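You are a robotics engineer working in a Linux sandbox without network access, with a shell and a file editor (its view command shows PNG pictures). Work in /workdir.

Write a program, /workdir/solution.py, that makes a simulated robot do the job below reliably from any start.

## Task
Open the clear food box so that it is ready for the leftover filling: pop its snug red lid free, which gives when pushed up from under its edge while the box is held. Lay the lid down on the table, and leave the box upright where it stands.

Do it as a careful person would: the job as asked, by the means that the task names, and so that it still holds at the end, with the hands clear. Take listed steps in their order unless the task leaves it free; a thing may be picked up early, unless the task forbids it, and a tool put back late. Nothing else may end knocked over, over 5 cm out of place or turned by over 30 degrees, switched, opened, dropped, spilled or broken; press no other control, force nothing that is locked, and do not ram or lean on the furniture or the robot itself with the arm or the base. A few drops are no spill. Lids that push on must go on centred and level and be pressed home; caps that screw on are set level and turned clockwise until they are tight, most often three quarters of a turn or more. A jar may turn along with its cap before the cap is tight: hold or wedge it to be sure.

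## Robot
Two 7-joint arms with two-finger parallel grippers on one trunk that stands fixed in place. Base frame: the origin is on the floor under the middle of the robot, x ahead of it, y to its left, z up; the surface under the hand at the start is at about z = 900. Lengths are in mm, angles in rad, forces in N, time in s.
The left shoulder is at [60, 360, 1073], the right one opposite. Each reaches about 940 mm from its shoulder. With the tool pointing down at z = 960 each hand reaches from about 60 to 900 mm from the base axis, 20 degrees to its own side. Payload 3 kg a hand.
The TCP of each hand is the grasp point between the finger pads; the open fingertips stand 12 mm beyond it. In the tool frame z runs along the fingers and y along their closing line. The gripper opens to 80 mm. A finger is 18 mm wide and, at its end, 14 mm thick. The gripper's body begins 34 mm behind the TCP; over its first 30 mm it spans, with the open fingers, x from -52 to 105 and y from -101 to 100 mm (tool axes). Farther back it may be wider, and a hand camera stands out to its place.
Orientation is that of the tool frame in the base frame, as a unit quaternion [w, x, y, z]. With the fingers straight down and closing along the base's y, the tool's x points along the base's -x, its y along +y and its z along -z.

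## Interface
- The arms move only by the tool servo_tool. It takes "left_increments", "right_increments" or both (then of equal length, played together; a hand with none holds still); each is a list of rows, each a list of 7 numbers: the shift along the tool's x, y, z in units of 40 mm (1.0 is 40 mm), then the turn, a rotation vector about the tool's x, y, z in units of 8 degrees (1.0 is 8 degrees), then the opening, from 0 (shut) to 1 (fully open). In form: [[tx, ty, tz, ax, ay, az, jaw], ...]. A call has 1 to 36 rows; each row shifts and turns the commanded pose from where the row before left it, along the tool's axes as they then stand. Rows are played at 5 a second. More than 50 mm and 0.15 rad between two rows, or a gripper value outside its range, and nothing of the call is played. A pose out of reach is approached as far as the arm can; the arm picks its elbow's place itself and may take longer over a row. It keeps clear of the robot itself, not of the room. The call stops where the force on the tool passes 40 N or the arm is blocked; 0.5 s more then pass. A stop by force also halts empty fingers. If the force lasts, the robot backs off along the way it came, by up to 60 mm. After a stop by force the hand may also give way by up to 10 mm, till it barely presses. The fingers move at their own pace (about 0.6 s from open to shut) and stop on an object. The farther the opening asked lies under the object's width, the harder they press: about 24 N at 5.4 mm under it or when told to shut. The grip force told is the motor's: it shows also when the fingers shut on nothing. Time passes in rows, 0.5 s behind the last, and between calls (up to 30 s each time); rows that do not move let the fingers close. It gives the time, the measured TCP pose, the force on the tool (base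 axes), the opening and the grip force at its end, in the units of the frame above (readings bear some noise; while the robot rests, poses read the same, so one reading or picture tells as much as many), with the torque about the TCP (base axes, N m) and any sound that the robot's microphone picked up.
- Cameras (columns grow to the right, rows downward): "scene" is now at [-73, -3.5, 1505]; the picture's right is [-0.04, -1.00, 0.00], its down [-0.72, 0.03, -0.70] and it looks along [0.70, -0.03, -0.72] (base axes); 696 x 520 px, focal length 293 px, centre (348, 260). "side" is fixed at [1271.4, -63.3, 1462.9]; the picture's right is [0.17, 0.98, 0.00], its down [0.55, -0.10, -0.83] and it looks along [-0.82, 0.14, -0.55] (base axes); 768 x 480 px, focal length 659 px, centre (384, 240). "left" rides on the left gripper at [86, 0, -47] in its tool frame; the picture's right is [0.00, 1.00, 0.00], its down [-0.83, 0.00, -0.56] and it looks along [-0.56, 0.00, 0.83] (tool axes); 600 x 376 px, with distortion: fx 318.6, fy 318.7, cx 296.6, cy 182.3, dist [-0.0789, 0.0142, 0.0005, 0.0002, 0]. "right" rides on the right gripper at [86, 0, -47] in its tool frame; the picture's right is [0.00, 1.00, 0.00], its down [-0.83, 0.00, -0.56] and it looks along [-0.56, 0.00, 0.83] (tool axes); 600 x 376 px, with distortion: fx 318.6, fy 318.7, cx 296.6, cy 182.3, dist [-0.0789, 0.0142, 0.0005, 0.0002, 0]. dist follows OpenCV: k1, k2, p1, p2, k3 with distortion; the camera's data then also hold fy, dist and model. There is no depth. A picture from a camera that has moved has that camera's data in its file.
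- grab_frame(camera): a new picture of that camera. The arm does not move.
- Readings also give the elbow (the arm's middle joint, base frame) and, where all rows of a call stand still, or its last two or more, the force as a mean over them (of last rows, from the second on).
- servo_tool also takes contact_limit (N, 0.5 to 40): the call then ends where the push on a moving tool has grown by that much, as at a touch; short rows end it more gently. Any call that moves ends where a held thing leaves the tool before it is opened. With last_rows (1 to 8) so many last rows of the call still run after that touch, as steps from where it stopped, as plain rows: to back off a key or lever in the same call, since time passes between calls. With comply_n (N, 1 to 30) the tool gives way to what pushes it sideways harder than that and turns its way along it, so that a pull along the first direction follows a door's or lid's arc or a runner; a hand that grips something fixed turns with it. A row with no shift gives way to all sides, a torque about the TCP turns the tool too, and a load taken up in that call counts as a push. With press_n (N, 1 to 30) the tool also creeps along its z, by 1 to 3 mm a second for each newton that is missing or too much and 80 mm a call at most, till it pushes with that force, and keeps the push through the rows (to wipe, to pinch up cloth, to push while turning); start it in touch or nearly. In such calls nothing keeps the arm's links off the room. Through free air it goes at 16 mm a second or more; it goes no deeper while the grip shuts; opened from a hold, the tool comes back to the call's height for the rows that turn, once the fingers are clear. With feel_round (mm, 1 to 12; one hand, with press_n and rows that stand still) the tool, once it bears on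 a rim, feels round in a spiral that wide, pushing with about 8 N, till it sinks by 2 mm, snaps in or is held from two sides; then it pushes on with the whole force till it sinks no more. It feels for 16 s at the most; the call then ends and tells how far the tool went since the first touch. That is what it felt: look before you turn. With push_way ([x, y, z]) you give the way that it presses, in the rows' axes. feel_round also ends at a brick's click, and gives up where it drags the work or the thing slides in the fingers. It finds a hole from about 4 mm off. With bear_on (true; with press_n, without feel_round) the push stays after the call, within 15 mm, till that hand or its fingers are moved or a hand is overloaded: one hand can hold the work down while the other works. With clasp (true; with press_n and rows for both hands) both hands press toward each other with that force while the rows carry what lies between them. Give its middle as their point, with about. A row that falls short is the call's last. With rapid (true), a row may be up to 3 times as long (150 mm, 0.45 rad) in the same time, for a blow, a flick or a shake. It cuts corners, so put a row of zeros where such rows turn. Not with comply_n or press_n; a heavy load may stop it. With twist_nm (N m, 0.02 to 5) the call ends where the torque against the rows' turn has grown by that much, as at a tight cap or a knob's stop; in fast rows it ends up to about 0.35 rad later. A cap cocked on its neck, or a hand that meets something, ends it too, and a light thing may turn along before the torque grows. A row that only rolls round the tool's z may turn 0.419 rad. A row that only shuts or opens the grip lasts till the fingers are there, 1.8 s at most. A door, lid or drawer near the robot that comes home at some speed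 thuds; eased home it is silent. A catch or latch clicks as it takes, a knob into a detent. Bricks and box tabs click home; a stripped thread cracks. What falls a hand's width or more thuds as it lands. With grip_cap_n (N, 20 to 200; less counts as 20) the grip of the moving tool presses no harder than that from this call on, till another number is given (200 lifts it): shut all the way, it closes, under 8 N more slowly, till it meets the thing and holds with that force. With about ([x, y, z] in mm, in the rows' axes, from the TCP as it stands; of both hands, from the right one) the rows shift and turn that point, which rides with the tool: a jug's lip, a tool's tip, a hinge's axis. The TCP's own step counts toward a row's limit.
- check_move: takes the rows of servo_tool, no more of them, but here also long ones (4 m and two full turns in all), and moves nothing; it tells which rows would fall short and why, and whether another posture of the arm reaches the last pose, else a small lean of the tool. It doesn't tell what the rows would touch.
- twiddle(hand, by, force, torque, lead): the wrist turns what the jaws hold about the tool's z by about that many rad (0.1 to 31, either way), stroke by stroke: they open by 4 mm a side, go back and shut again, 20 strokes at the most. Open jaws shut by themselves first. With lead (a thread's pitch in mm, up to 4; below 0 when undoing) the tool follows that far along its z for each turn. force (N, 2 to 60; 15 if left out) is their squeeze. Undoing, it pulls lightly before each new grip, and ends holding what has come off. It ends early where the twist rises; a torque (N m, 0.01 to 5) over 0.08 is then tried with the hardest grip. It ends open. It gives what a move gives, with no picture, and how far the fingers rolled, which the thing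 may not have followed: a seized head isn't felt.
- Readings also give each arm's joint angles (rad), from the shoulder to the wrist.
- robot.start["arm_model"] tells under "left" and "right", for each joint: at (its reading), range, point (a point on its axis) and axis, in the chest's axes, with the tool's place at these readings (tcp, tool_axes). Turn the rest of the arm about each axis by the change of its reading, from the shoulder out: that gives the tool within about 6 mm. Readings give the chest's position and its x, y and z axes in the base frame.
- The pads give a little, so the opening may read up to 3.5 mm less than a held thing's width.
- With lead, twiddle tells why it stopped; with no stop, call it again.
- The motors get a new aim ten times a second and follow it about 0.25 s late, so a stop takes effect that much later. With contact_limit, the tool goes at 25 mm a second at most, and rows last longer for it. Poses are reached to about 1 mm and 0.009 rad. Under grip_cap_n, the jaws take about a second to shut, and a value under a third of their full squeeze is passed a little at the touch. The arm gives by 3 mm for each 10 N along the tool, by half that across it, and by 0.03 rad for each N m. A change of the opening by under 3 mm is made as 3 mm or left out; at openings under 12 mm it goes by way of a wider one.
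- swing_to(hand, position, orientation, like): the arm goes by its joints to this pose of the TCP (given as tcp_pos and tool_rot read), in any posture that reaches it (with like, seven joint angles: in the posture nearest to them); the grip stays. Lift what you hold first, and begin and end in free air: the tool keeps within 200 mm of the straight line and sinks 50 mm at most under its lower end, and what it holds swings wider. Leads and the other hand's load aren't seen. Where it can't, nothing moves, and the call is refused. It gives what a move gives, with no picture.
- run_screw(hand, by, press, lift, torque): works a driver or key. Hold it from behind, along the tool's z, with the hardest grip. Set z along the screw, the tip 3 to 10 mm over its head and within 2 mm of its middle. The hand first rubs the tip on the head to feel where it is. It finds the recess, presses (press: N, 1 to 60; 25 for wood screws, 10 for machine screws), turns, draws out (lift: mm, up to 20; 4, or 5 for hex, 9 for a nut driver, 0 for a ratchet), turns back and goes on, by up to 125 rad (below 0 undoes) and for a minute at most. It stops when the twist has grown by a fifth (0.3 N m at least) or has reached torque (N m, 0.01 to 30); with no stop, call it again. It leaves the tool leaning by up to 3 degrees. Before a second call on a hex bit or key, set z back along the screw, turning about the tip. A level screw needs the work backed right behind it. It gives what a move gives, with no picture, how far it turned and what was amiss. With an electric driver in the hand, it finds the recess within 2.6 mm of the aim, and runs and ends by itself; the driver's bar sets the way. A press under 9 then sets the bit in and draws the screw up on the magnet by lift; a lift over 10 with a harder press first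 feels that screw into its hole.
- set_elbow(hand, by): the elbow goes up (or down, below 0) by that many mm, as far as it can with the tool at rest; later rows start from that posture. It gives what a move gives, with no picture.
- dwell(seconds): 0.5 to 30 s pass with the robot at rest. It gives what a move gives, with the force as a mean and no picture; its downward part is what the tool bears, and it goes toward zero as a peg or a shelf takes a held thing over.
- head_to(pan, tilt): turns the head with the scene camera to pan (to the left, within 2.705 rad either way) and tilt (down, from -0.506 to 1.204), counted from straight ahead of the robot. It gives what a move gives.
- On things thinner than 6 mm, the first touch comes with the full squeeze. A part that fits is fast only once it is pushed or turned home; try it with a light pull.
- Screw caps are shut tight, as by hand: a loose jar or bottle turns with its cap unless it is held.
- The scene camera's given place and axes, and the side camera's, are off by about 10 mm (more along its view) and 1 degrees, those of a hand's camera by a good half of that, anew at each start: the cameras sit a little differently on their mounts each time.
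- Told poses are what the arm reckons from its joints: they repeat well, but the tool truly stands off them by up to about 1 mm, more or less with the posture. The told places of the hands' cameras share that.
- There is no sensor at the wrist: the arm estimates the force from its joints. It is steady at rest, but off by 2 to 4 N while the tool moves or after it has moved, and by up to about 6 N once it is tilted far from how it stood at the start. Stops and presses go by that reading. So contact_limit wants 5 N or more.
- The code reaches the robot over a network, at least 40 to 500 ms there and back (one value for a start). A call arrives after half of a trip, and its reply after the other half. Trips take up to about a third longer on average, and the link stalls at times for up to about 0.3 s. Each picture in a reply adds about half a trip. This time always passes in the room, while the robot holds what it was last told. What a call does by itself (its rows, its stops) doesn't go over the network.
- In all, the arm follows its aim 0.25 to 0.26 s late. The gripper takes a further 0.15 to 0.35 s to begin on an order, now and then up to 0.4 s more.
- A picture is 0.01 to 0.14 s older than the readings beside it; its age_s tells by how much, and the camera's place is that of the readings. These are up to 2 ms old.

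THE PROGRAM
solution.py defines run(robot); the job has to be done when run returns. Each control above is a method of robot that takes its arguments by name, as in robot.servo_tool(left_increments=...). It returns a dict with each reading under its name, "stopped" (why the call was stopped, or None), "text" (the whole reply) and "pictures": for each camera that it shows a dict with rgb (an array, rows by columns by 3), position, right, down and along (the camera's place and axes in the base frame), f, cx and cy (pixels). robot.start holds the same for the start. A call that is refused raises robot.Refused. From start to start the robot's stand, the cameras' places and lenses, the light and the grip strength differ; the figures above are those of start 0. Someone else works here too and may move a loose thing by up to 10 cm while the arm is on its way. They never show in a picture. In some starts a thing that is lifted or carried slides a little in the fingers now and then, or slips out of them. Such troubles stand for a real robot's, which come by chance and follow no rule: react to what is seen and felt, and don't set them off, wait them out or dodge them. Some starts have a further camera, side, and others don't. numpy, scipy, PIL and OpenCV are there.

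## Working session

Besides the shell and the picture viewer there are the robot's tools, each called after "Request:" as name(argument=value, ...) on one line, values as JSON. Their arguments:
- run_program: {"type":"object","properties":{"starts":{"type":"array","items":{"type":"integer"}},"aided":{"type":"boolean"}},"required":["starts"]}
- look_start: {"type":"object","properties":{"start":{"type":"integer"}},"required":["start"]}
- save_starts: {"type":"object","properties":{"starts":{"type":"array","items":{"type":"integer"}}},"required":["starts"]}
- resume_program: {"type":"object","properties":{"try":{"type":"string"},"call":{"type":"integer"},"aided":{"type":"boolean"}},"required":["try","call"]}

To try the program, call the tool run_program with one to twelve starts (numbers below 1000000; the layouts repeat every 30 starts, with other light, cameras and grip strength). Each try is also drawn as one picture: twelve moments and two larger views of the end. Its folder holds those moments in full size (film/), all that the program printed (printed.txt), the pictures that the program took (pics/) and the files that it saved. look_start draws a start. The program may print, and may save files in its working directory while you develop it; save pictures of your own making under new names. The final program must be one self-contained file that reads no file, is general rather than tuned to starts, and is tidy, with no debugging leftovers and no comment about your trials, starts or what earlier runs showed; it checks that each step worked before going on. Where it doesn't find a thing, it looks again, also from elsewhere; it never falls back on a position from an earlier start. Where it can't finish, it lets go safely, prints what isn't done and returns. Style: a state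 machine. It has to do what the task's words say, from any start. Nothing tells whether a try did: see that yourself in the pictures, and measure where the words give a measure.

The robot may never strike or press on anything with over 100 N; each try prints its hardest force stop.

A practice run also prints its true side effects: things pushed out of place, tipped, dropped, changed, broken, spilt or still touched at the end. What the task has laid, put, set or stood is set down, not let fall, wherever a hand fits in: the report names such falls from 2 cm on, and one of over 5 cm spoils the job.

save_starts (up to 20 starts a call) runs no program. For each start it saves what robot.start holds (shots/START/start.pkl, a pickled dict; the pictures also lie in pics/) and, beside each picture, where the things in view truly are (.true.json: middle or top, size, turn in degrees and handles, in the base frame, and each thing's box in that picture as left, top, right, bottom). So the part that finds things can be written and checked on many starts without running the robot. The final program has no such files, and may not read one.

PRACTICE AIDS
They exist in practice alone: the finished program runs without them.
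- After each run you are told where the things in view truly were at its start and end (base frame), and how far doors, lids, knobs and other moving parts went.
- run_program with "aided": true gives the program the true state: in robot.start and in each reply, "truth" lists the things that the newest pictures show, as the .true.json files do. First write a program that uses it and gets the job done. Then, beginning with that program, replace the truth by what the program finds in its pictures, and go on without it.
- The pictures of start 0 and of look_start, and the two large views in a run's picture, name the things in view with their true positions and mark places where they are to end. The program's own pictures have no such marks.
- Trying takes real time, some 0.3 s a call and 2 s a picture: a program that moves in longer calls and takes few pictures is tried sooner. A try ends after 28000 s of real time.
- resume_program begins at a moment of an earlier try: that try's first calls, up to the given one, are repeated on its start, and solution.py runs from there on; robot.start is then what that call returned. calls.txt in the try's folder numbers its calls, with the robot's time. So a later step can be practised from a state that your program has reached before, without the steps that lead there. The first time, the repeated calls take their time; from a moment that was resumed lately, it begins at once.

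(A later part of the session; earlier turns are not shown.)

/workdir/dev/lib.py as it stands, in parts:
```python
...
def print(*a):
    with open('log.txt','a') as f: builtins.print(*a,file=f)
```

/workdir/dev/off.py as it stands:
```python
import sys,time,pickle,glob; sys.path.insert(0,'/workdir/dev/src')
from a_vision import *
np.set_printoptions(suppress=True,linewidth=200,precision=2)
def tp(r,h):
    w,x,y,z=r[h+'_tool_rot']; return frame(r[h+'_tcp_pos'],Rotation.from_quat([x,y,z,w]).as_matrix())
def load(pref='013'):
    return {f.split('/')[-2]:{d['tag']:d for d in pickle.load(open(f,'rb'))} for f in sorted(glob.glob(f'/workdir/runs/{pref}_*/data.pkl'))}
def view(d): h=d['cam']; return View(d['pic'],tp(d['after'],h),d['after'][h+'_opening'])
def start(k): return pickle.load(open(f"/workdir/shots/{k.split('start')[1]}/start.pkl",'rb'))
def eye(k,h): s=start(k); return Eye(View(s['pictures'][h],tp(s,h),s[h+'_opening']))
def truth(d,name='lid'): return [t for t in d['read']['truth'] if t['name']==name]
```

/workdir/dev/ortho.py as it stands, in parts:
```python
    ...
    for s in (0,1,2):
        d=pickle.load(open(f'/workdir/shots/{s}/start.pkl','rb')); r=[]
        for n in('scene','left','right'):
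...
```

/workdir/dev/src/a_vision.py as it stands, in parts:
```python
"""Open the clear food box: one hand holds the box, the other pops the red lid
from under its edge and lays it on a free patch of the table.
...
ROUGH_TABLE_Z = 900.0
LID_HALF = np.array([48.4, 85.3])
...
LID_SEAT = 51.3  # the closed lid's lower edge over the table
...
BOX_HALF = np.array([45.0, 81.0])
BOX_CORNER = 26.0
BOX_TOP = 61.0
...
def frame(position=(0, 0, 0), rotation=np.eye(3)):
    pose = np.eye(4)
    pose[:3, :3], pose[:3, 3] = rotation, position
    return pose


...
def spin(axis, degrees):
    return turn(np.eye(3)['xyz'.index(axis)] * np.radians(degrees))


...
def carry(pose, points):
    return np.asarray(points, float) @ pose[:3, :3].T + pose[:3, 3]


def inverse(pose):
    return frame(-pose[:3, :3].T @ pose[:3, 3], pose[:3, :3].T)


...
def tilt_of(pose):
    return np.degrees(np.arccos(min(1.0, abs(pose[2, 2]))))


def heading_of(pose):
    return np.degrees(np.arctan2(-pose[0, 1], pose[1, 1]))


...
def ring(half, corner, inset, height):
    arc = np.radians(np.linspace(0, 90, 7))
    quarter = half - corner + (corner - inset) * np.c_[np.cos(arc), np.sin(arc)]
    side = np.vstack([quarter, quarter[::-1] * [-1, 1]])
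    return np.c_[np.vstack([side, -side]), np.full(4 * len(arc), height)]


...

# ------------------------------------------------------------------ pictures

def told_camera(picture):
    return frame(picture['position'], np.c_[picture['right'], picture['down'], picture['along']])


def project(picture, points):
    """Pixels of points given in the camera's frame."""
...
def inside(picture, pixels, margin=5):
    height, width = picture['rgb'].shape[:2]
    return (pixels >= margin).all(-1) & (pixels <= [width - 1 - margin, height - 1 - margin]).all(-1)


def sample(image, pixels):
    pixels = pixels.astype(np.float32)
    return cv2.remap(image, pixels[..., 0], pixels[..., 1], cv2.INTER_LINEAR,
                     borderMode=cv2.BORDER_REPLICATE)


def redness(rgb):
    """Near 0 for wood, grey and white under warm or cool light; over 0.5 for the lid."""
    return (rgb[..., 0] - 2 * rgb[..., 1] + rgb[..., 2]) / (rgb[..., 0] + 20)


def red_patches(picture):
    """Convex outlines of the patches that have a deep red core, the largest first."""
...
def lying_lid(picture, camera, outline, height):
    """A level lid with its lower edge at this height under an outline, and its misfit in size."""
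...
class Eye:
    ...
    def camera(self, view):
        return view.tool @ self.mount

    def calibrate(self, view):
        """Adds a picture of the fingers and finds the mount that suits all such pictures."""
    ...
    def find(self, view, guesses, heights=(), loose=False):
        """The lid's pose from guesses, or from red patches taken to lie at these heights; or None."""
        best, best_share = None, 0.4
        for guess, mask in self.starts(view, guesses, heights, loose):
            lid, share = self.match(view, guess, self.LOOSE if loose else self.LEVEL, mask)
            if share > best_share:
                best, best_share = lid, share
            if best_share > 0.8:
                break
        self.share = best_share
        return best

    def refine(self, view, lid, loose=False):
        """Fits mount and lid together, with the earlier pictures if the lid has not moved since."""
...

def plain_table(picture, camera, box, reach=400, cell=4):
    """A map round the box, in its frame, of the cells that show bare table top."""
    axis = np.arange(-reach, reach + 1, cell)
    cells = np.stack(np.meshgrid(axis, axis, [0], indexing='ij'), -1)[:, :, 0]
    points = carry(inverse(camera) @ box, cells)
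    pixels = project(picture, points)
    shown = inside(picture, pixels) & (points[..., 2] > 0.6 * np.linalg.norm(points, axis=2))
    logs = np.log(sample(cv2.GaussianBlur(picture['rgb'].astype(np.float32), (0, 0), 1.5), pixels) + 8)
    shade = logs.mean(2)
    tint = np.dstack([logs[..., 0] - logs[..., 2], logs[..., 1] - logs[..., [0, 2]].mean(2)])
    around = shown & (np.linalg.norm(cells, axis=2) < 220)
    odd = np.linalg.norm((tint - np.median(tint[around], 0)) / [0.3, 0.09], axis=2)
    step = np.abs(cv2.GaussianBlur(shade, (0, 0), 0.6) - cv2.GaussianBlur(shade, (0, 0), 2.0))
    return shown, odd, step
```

View /tmp/a.png

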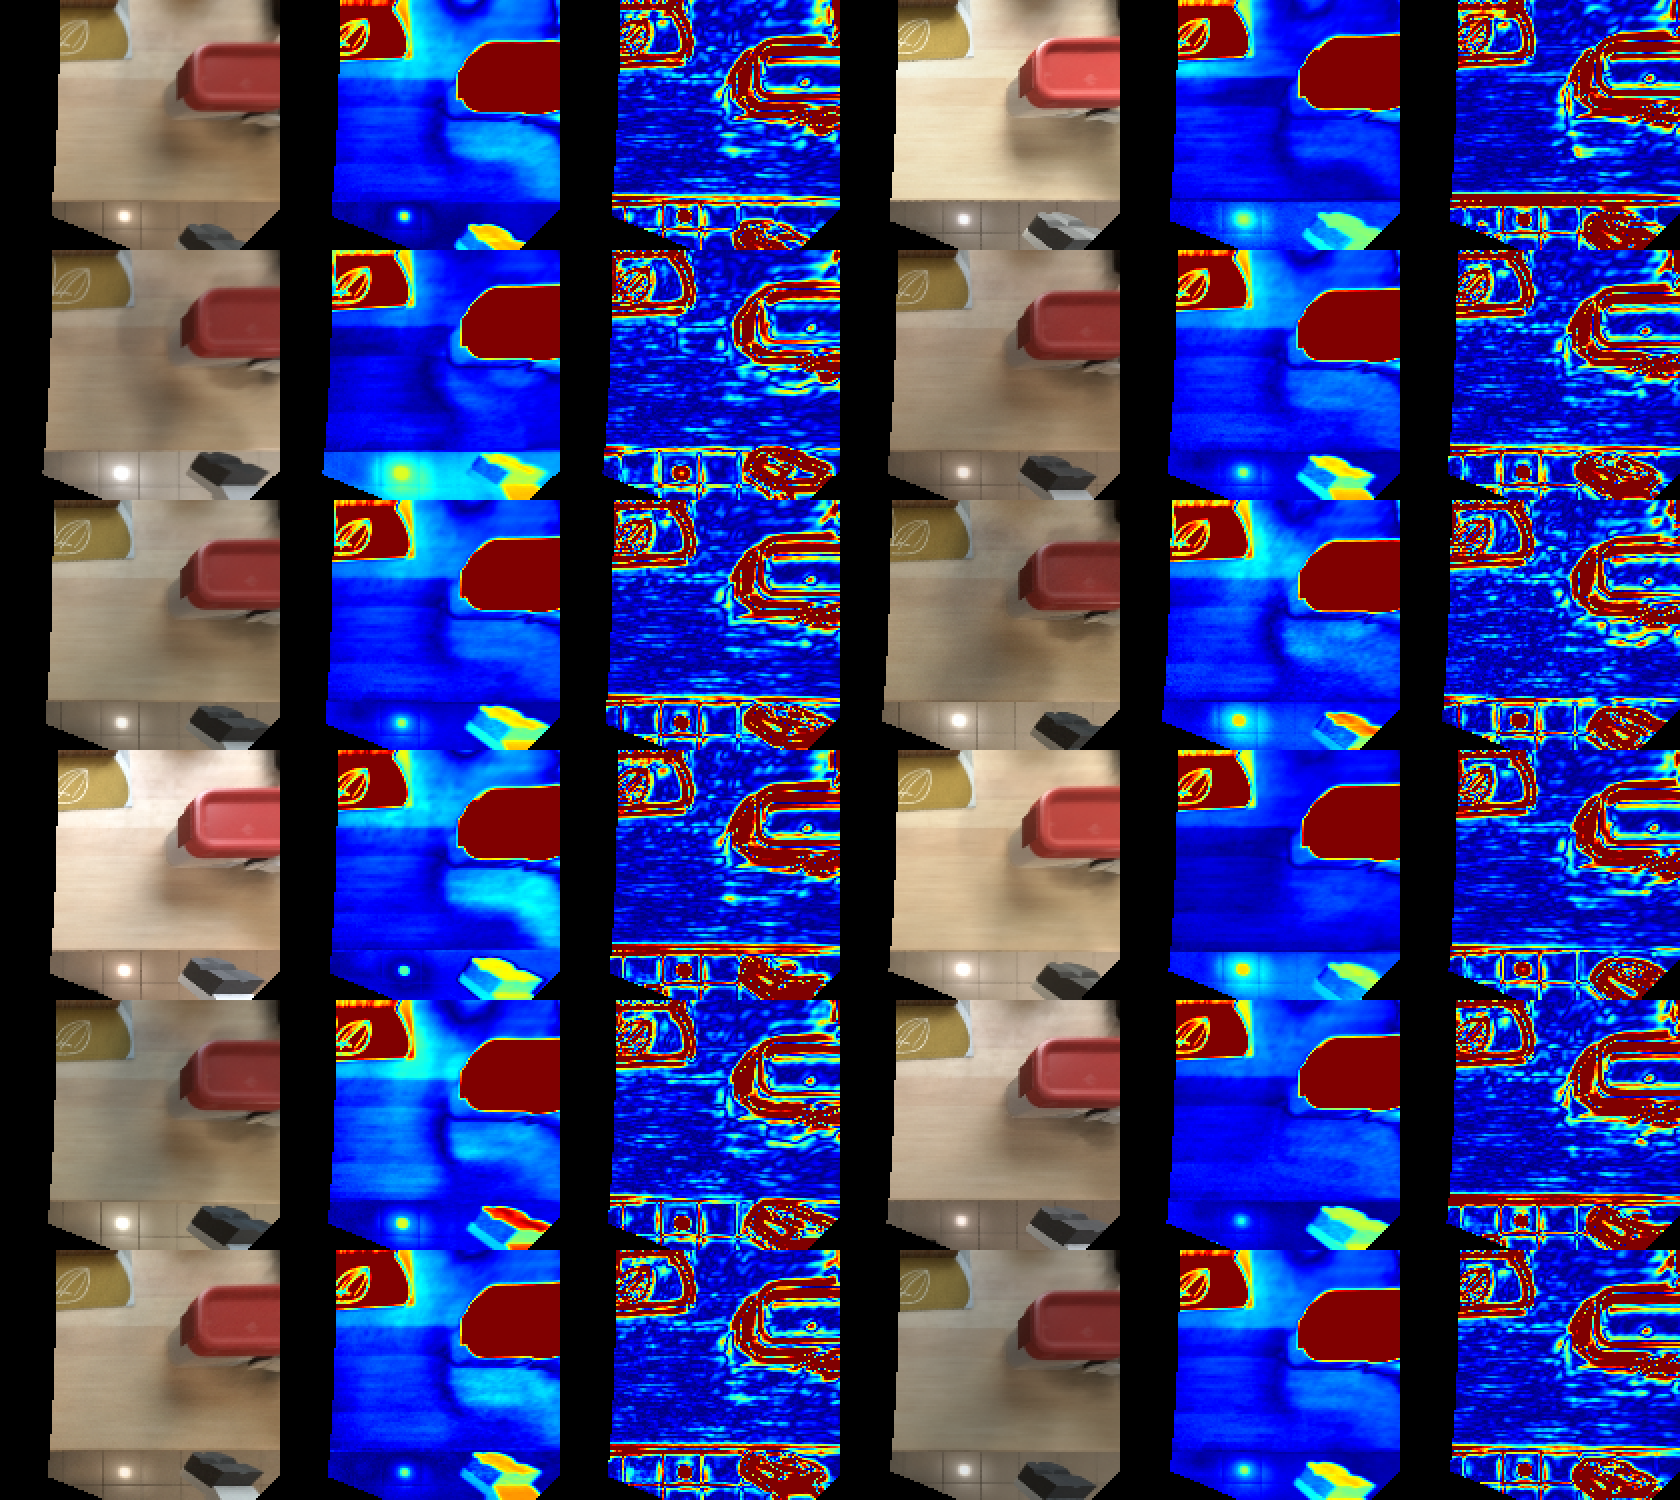

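```bash
cd /workdir; python - <<'E'
p='dev/src/a_vision.py'; s=open(p).read()
s=s[:s.index("def plain_table(")].replace("        self.share = best_share\n","        self.share = best_share  # DEV\n")
s+='''def rough_lids(pictures):
    """Closed lids that these pictures suggest within the arms' reach, the likeliest first."""
    found = []
    for picture in pictures:
        for outline in red_patches(picture):
            lid, misfit = lying_lid(picture, told_camera(picture), outline, ROUGH_TABLE_Z + LID_SEAT)
            if misfit < 1.0 and 400 < lid[0, 3] < 1050 and abs(lid[1, 3]) < 600:
                found.append((misfit + 0.5 * (not inside(picture, outline, 2).all()), lid))
    return [lid for _, lid in sorted(found, key=lambda pair: pair[0])]


def clutter(picture, camera, cells):
    """For a grid of points on the table: 0 where it shows bare, up to 2 at edges, things and out of view."""
    points = carry(inverse(camera), cells)
    pixels = project(picture, points)
    shown = inside(picture, pixels) & (points[..., 2] > 0.6 * np.linalg.norm(points, axis=2))
    logs = np.log(sample(cv2.GaussianBlur(picture['rgb'].astype(np.float32), (0, 0), 1.5), pixels) + 8)
    shade = logs.mean(2)
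    step = np.abs(cv2.GaussianBlur(shade, (0, 0), 0.6) - cv2.GaussianBlur(shade, (0, 0), 2.0))
    tint = np.dstack([logs[..., 0] - logs[..., 2], logs[..., 1] - logs[..., [0, 2]].mean(2)])
    odd = np.linalg.norm((tint - np.median(tint[shown], 0)) / [0.3, 0.09], axis=2)
    return np.where(shown, np.clip(np.maximum(step / 0.02, odd) - 1, 0, 2), 2).astype(np.float32)


def free_spot(picture, camera, box, side):
    """The nearest bare patch for the lid, away from the holding hand, and its share of clutter."""
    cell = 4
    x, y = np.meshgrid(np.arange(-280, 200, cell), side * np.arange(-100, 440, cell), indexing='ij')
    costs = clutter(picture, camera, carry(box, np.dstack([x, y, 0 * x])))
    footprint = (2 * (LID_HALF + [18, 10]) / cell).astype(int) | 1
    costs = cv2.blur(costs, (int(footprint[1]), int(footprint[0])))
    beside = (x <= -116) | (side * y >= 200)
    allowed = beside & (x >= -160) & (x <= 40) & (side * y >= 40) & (side * y <= 300)
    best = np.where(allowed, costs + np.hypot(x, y) / 3000, np.inf).argmin()
    return box @ frame([x.flat[best], y.flat[best], 0]), costs.flat[best]


def upright_box(picture, camera, box):
    """The pose near the given one at which the rim of an upright open box shows; or None."""
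    grey = cv2.GaussianBlur(np.log(picture['rgb'].astype(np.float32) + 10), (0, 0), 0.8)
    corners = ring(BOX_HALF, BOX_CORNER, 0.0, BOX_TOP)
    ways = np.roll(corners, -1, 0) - corners
    points = np.vstack([a + np.outer(np.arange(0, 1, 5 / np.linalg.norm(way)), way)
                        for a, way in zip(corners, ways)])
    outward = np.roll(points, -1, 0) - np.roll(points, 1, 0)
    outward = np.cross(outward / np.linalg.norm(outward, axis=1)[:, None], [0, 0, 1])
    shifts = np.array([[x, y, 0] for x in np.arange(-50, 51, 1.25) for y in np.arange(-50, 51, 1.25)])
    poses, scores = [], []
    for angle in range(-24, 25, 2):
        pose = box @ frame(rotation=spin('z', angle))
        without, within = (sample(grey, project(picture, carry(inverse(camera) @ pose,
                                                               points + k * outward + shifts[:, None])))
                           for k in (1.0, -1.0))
        score = np.minimum(np.linalg.norm(within - without, axis=2), 0.08).mean(1)
        poses.append(pose @ frame(shifts[score.argmax()]))
        scores.append((score.max(), np.median(score)))
    best, usual = max(scores)
    print(np.round([best,usual],3),end=' ')  # DEV
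    return poses[scores.index((best, usual))] if best > 1.5 * usual else None
'''
open(p,'w').write(s)
E
cat > /tmp/m2.py <<'E'
import sys; sys.path.insert(0,'/workdir/dev')
from off import *
D=load(); ims=[]
for k in D:
    c=np.array([*truth(D[k]['scene'],'food box')[0]['centre'][:2],900])
    e=eye(k,'left'); v=view(D[k]['survey']); e.calibrate(v)
    sp,cost=free_spot(v.picture,e.camera(v),frame(c),1); print(k,sp[:2,3]-c[:2],round(cost,3),end=' ')
    v=view(D[k]['laid']); t0=time.time(); l=e.find(v,[frame(c+[-118,40,4.5])],[905],True); print('laid',l[:3,3]-c,round(tilt_of(l),1),round(e.share,2),round(time.time()-t0,1),end=' ')
    v=view(D[k]['lift']); g=frame(c+[0,0,79.3]); t0=time.time(); l=e.find(v,[g],[],True); print('lift',None if l is None else (l[:3,3]-g[:3,3],round(float(tilt_of(l)),1)),round(e.share,2),end=' ')
    e=eye(k,'right')
    for t in('H170','H110'): v=view(D[k][t]); e.calibrate(v); e.refine(v,e.find(v,[],[951]))
    v=view(D[k]['end']); t0=time.time(); b=upright_box(v.picture,e.camera(v),frame(c)); print(None if b is None else (b[:2,3]-c[:2],round(heading_of(b))),round(time.time()-t0,1))
    ims.append(v.picture['rgb'][:260,:450])
cv2.imwrite('/tmp/a.png',np.vstack([np.hstack(ims[i:i+4]) for i in range(0,12,4)])[...,::-1])
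for s in range(30):
    d=pickle.load(open(f'/workdir/shots/{s}/start.pkl','rb')); import json
    T=[t for n in('scene','side') for t in json.load(open(f'/workdir/shots/{s}/pics/000_{n}.true.json'))['things'] if t['name']=='lid'][0]['centre']
    print(s,*[n+str([(*np.round(l[:2,3]-T[:2]).astype(int).tolist(),round(heading_of(l))) for l in rough_lids([d['pictures'][n]])]) for n in('scene','left','right')])
E
python /tmp/m2.py
```

```text
013_start19 [-116.   40.] 0.01 laid [-119.01   39.16   -1.78] 1.3 0.92 0.0 lift (array([-0.74,  0.08, -1.78]), 2.3) 0.84 Traceback (most recent call last):
  File "/tmp/m2.py", line 11, in <module>
    for t in('H170','H110'): v=view(D[k][t]); e.calibrate(v); e.refine(v,e.find(v,[],[951]))
                                                              ~~~~~~~~^^^^^^^^^^^^^^^^^^^^^^
  File "/workdir/dev/src/a_vision.py", line 392, in refine
    if self.lid is None or not np.less(gap(self.lid, lid), (6, 3)).all():
                                       ~~~^^^^^^^^^^^^^^^
  File "/workdir/dev/src/a_vision.py", line 61, in gap
    step = inverse(a) @ b
           ~~~~~~~~~~~^~~
ValueError: matmul: Input operand 1 does not have enough dimensions (has 0, gufunc core with signature (n?,k),(k,m?)->(n?,m?) requires 1)
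```

View /tmp/a.png

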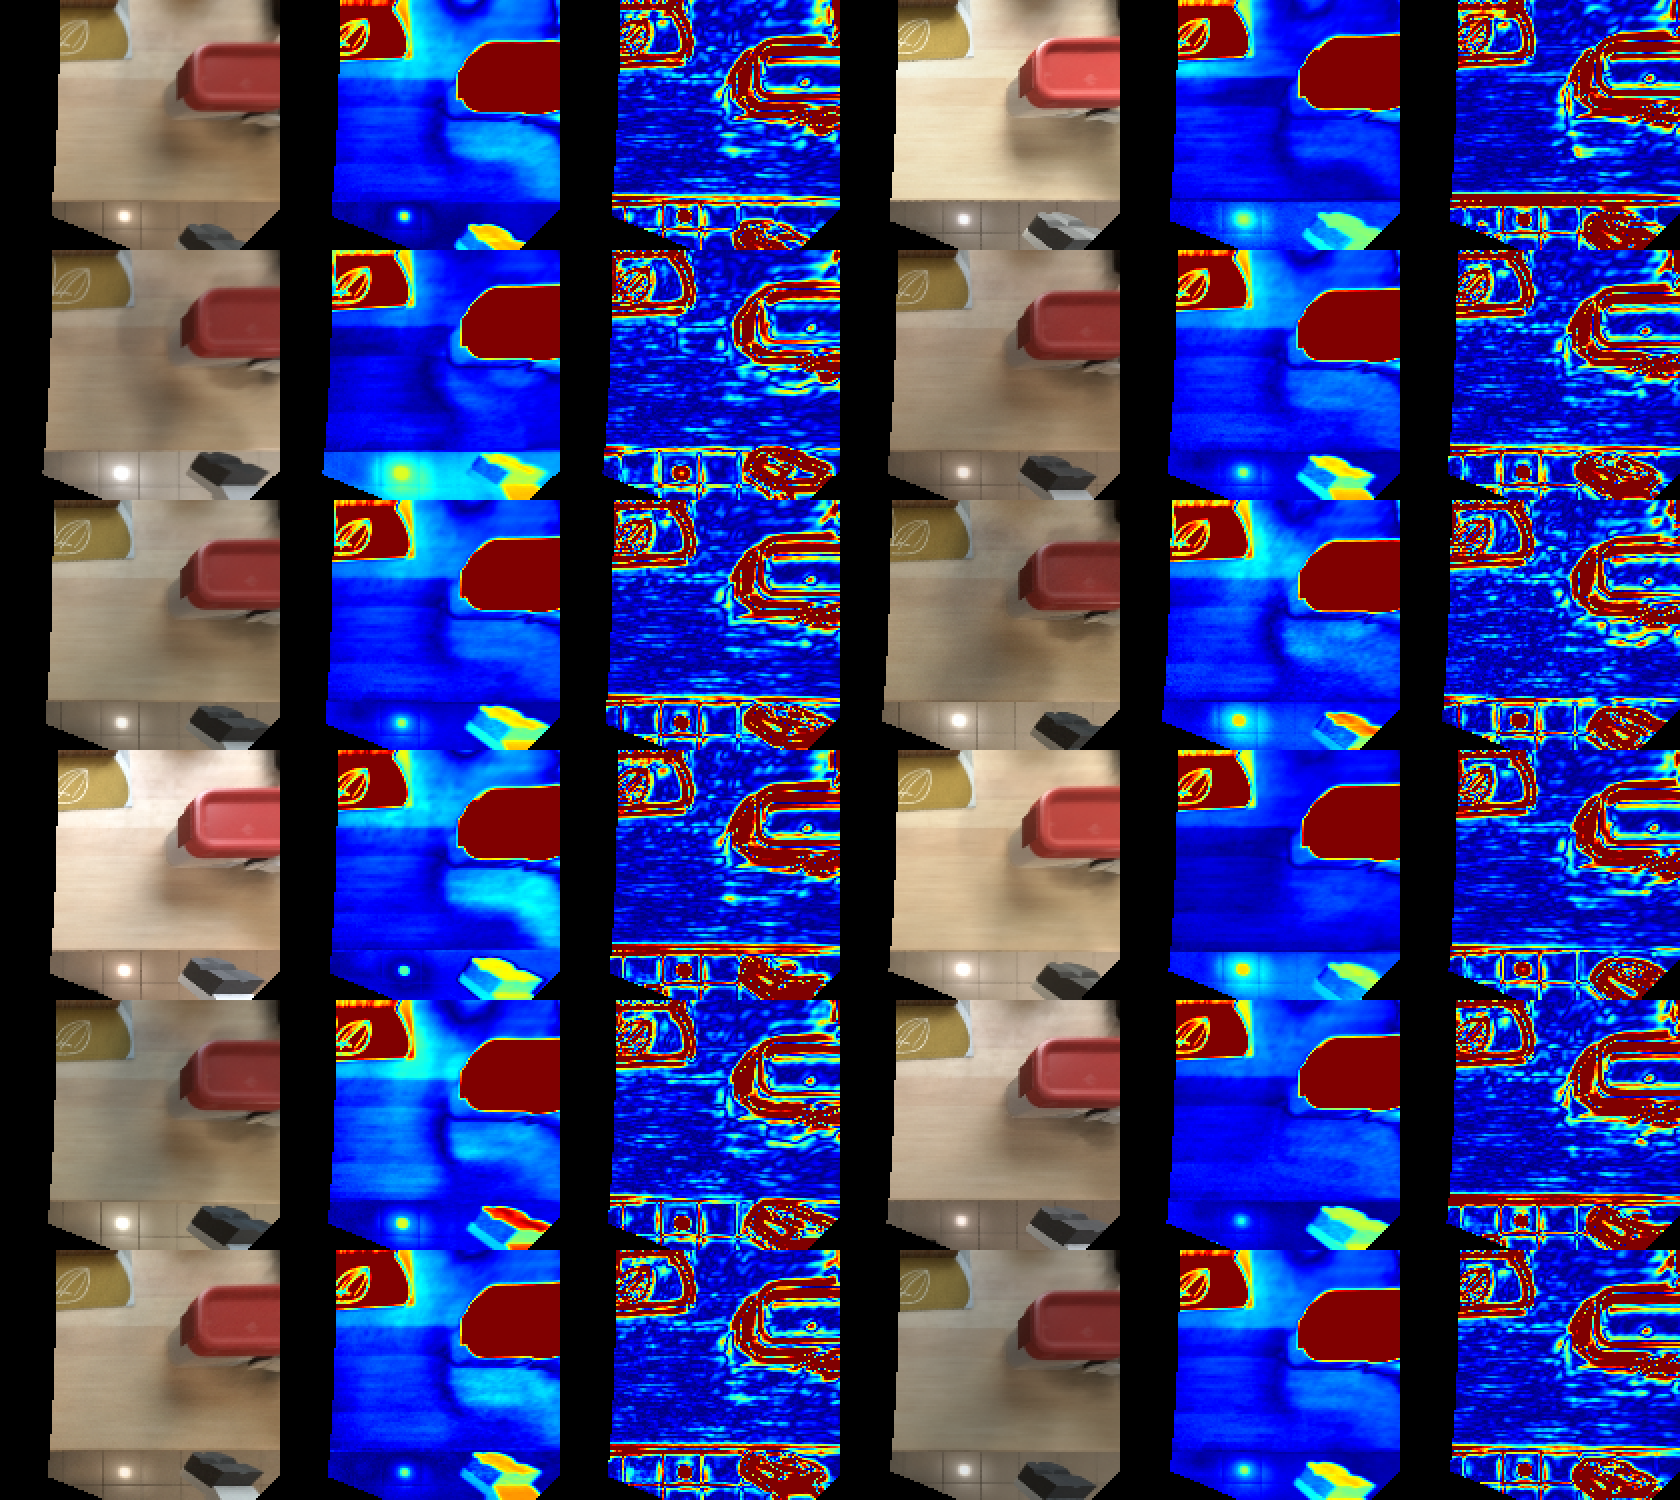

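```bash
cd /workdir; sed -i 's/e.refine(v,e.find(v,\[\],\[951\]))/e.refine(v,e.find(v,[] if e.lid is None else [e.lid],[951]))/' /tmp/m2.py; python /tmp/m2.py | sed 's/array//'
```

```text
013_start19 [-116.   40.] 0.01 laid [-119.01   39.16   -1.78] 1.3 0.92 0.0 lift (([-0.74,  0.08, -1.78]), 2.3) 0.84 [0.08 0.02] (array([-1.25, -1.25]), 0) 2.7
013_start22 [-116.   40.] 0.023 laid [-118.66   39.06    0.11] 1.0 0.97 0.0 lift (([-0.87, -0.23, -0.49]), 1.6) 0.6 [0.08 0.03] (array([ 0. , -2.5]), 0) 2.6
013_start23 [-116.   68.] 0.003 laid [-120.73   38.86    4.79] 4.3 0.92 0.0 lift (([-0.28,  0.34, -1.65]), 0.7) 0.76 [0.07 0.03] (array([ 1.25, -1.25]), 0) 2.6
013_start24 [-116.   40.] 0.003 laid [-119.87   37.87   -1.65] 0.9 0.86 0.0 lift (([-1.08, -0.3 , -1.55]), 3.1) 0.76 [0.08 0.02] (array([0., 0.]), 0) 2.7
013_start25 [-116.   40.] 0.002 laid [-119.9    36.72   -0.33] 1.3 0.84 0.0 lift (([-0.03, -0.64, -1.79]), 0.3) 0.68 [0.07 0.02] (array([ 1.25, -1.25]), 0) 2.8
013_start26 [-120.   80.] 0.004 laid [-118.53   39.56   -0.57] 1.7 0.84 0.0 lift (([-1.1 ,  1.  , -2.26]), 2.4) 0.76 [0.07 0.03] (array([ 0. , -2.5]), 0) 2.7
013_start3 [-116.   40.] 0.01 laid [-118.78   38.32   -1.57] 1.1 0.94 0.0 lift (([ 0.14, -0.05, -0.86]), 1.0) 0.54 [0.08 0.02] (array([-1.25, -1.25]), 0) 2.7
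013_start4 [-116.   52.] 0.003 laid [-119.94   36.66   -0.41] 0.9 0.96 0.0 lift (([ 0.85,  0.15, -1.25]), 0.7) 0.55 [0.07 0.02] (array([ 0.  , -1.25]), 0) 2.6
013_start5 [-116.   76.] 0.006 laid [-118.94   37.78    0.05] 1.2 0.92 0.0 lift (([-0.16,  0.15, -0.01]), 0.7) 0.81 [0.08 0.03] (array([ 0. , -2.5]), 0) 2.7
013_start6 [-116.   40.] 0.003 laid [-119.64   37.66   -0.36] 1.1 0.93 0.0 lift (([-1.98, -0.95, -3.12]), 3.3) 0.65 [0.08 0.03] (array([ 0.  , -1.25]), 0) 2.5
013_start7 [-116.   40.] 0.007 laid [-117.76   37.04   -0.93] 0.9 0.89 0.0 lift (([-0.47,  1.11, -1.63]), 0.3) 0.65 [0.07 0.03] (array([ 1.25, -1.25]), 0) 2.7
013_start8 [-116.   40.] 0.004 laid [-118.73   38.95   -1.7 ] 1.0 0.92 0.0 lift (([-0.01,  0.44, -0.91]), 0.9) 0.76 [0.08 0.03] (array([ 0.  , -1.25]), 0) 2.6
0 scene[] left[(-8, 4, 1)] right[(2, 16, -1)]
1 scene[(-26, 0, -1)] left[(-3, 0, -1)] right[(-5, -4, -1)]
2 scene[] left[(-21, -20, 26)] right[(5, 2, -3)]
3 scene[(-55, 10, -3)] left[(-5, -1, 0)] right[(10, 16, 0)]
4 scene[(11, -27, 0)] left[(2, -11, 9)] right[(1, -4, -1)]
5 scene[(6, -15, -1)] left[(7, -9, 0)] right[(-1, -4, 0)]
6 scene[] left[(-16, 2, -3)] right[(-2, 4, 0)]Traceback (most recent call last):
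  File "/tmp/m2.py", line 17, in <module>
    T=[t for n in('scene','side') for t in json.load(open(f'/workdir/shots/{s}/pics/000_{n}.true.json'))['things'] if t['name']=='lid'][0]['centre']
      ~~~~~~~~~~~~~~~~~~~~~~~~~~~~~~~~~~~~~~~~~~~~~~~~~~~~~~~~~~~~~~~~~~~~~~~~~~~~~~~~~~~~~~~~~~~~~~~~~~~~~~~~~~~~~~~~~~~~~~~~~~~~~~~~~^^^
IndexError: list index out of range
```

```bash
cd /workdir; cat > /tmp/m3.py <<'E'
import sys,json; sys.path.insert(0,'/workdir/dev')
from off import *
ims=[]
for s in range(30):
    d=pickle.load(open(f'/workdir/shots/{s}/start.pkl','rb'))
    T=[t for n in('scene','side','left','right') for t in json.load(open(f'/workdir/shots/{s}/pics/000_{n}.true.json'))['things'] if t['name'] in('lid','food box')][0]['centre']
    print(s,*[n[0]+str([(*np.round(l[:2,3]-T[:2]).astype(int).tolist(),round(heading_of(l))) for l in rough_lids([d['pictures'][n]])]).replace(' ','') for n in('scene','left','right')],end=' ; ')
    c=d['pictures']['scene']; u,v=project(c,carry(inverse(told_camera(c)),[*T[:2],960])).astype(int)
    im=c['rgb'][v-22:v+22,u-40:u+40]; f=cv2.GaussianBlur(redness(c['rgb'].astype('f4')),(0,0),.8)[v-22:v+22,u-40:u+40]
    ims.append(np.hstack([im,cv2.applyColorMap(np.clip(f*400,0,255).astype('u1'),cv2.COLORMAP_JET)[...,::-1]]))
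cv2.imwrite('/tmp/a.png',cv2.resize(np.vstack([np.hstack(ims[i:i+5]) for i in range(0,30,5)]),None,fx=2,fy=2,interpolation=0)[...,::-1])
E
python /tmp/m3.py
```

```text
0 s[] l[(-8,4,1)] r[(2,16,-1)] ; 1 s[(-26,0,-1)] l[(-3,0,-1)] r[(-5,-4,-1)] ; 2 s[] l[(-21,-20,26)] r[(5,2,-3)] ; 3 s[(-55,10,-3)] l[(-5,-1,0)] r[(10,16,0)] ; 4 s[(11,-27,0)] l[(2,-11,9)] r[(1,-4,-1)] ; 5 s[(6,-15,-1)] l[(7,-9,0)] r[(-1,-4,0)] ; 6 s[] l[(-16,2,-3)] r[(-2,4,0)] ; 7 s[(-12,-3,2)] l[] r[(-12,-11,-1)] ; 8 s[(-19,10,1)] l[(-6,-6,0)] r[(16,9,0)] ; 9 s[(-36,-4,1)] l[(1,-11,2)] r[(6,9,0)] ; 10 s[(54,-10,-16),(-27,-1,-3)] l[(-15,6,2)] r[(5,-10,0)] ; 11 s[(-8,-21,3)] l[(12,1,0)] r[(-4,0,4)] ; 12 s[] l[(1,9,1)] r[(-3,5,-1)] ; 13 s[] l[(15,-6,1)] r[(-2,1,1)] ; 14 s[(-43,-8,3)] l[(3,2,0)] r[(-3,1,-1)] ; 15 s[(-20,-25,-15),(52,-38,-16)] l[(-16,-4,5)] r[(12,18,-2)] ; 16 s[] l[(4,-3,2)] r[(-5,0,3)] ; 17 s[(-40,3,3)] l[(1,-3,1)] r[] ; 18 s[(43,-6,-21),(-34,6,-4)] l[(-27,-9,-6)] r[(11,14,-2)] ; 19 s[] l[(3,-25,1)] r[(23,-31,-73)] ; 20 s[(-33,6,0)] l[(1,-1,1)] r[(2,1,-2)] ; 21 s[(-30,-12,2),(50,-7,13)] l[(-1,-11,1)] r[] ; 22 s[] l[(4,-9,1)] r[(7,8,0)] ; 23 s[(27,-15,1)] l[(8,41,70)] r[(8,1,-1)] ; 24 s[] l[(-4,-1,1)] r[(2,-2,-1)] ; 25 s[(-17,-5,-2)] l[(6,-1,1)] r[(-10,-11,0)] ; 26 s[(-31,-12,-1)] l[(12,-8,2)] r[(-10,-3,-1)] ; 27 s[(28,14,0)] l[(0,9,1)] r[(-4,-6,-1)] ; 28 s[(-46,9,12),(22,21,16)] l[(3,-1,0)] r[(5,6,0)] ; 29 s[(37,18,-11),(-41,21,2)] l[(-10,4,0)] r[(-1,-7,-1)] ; 
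```

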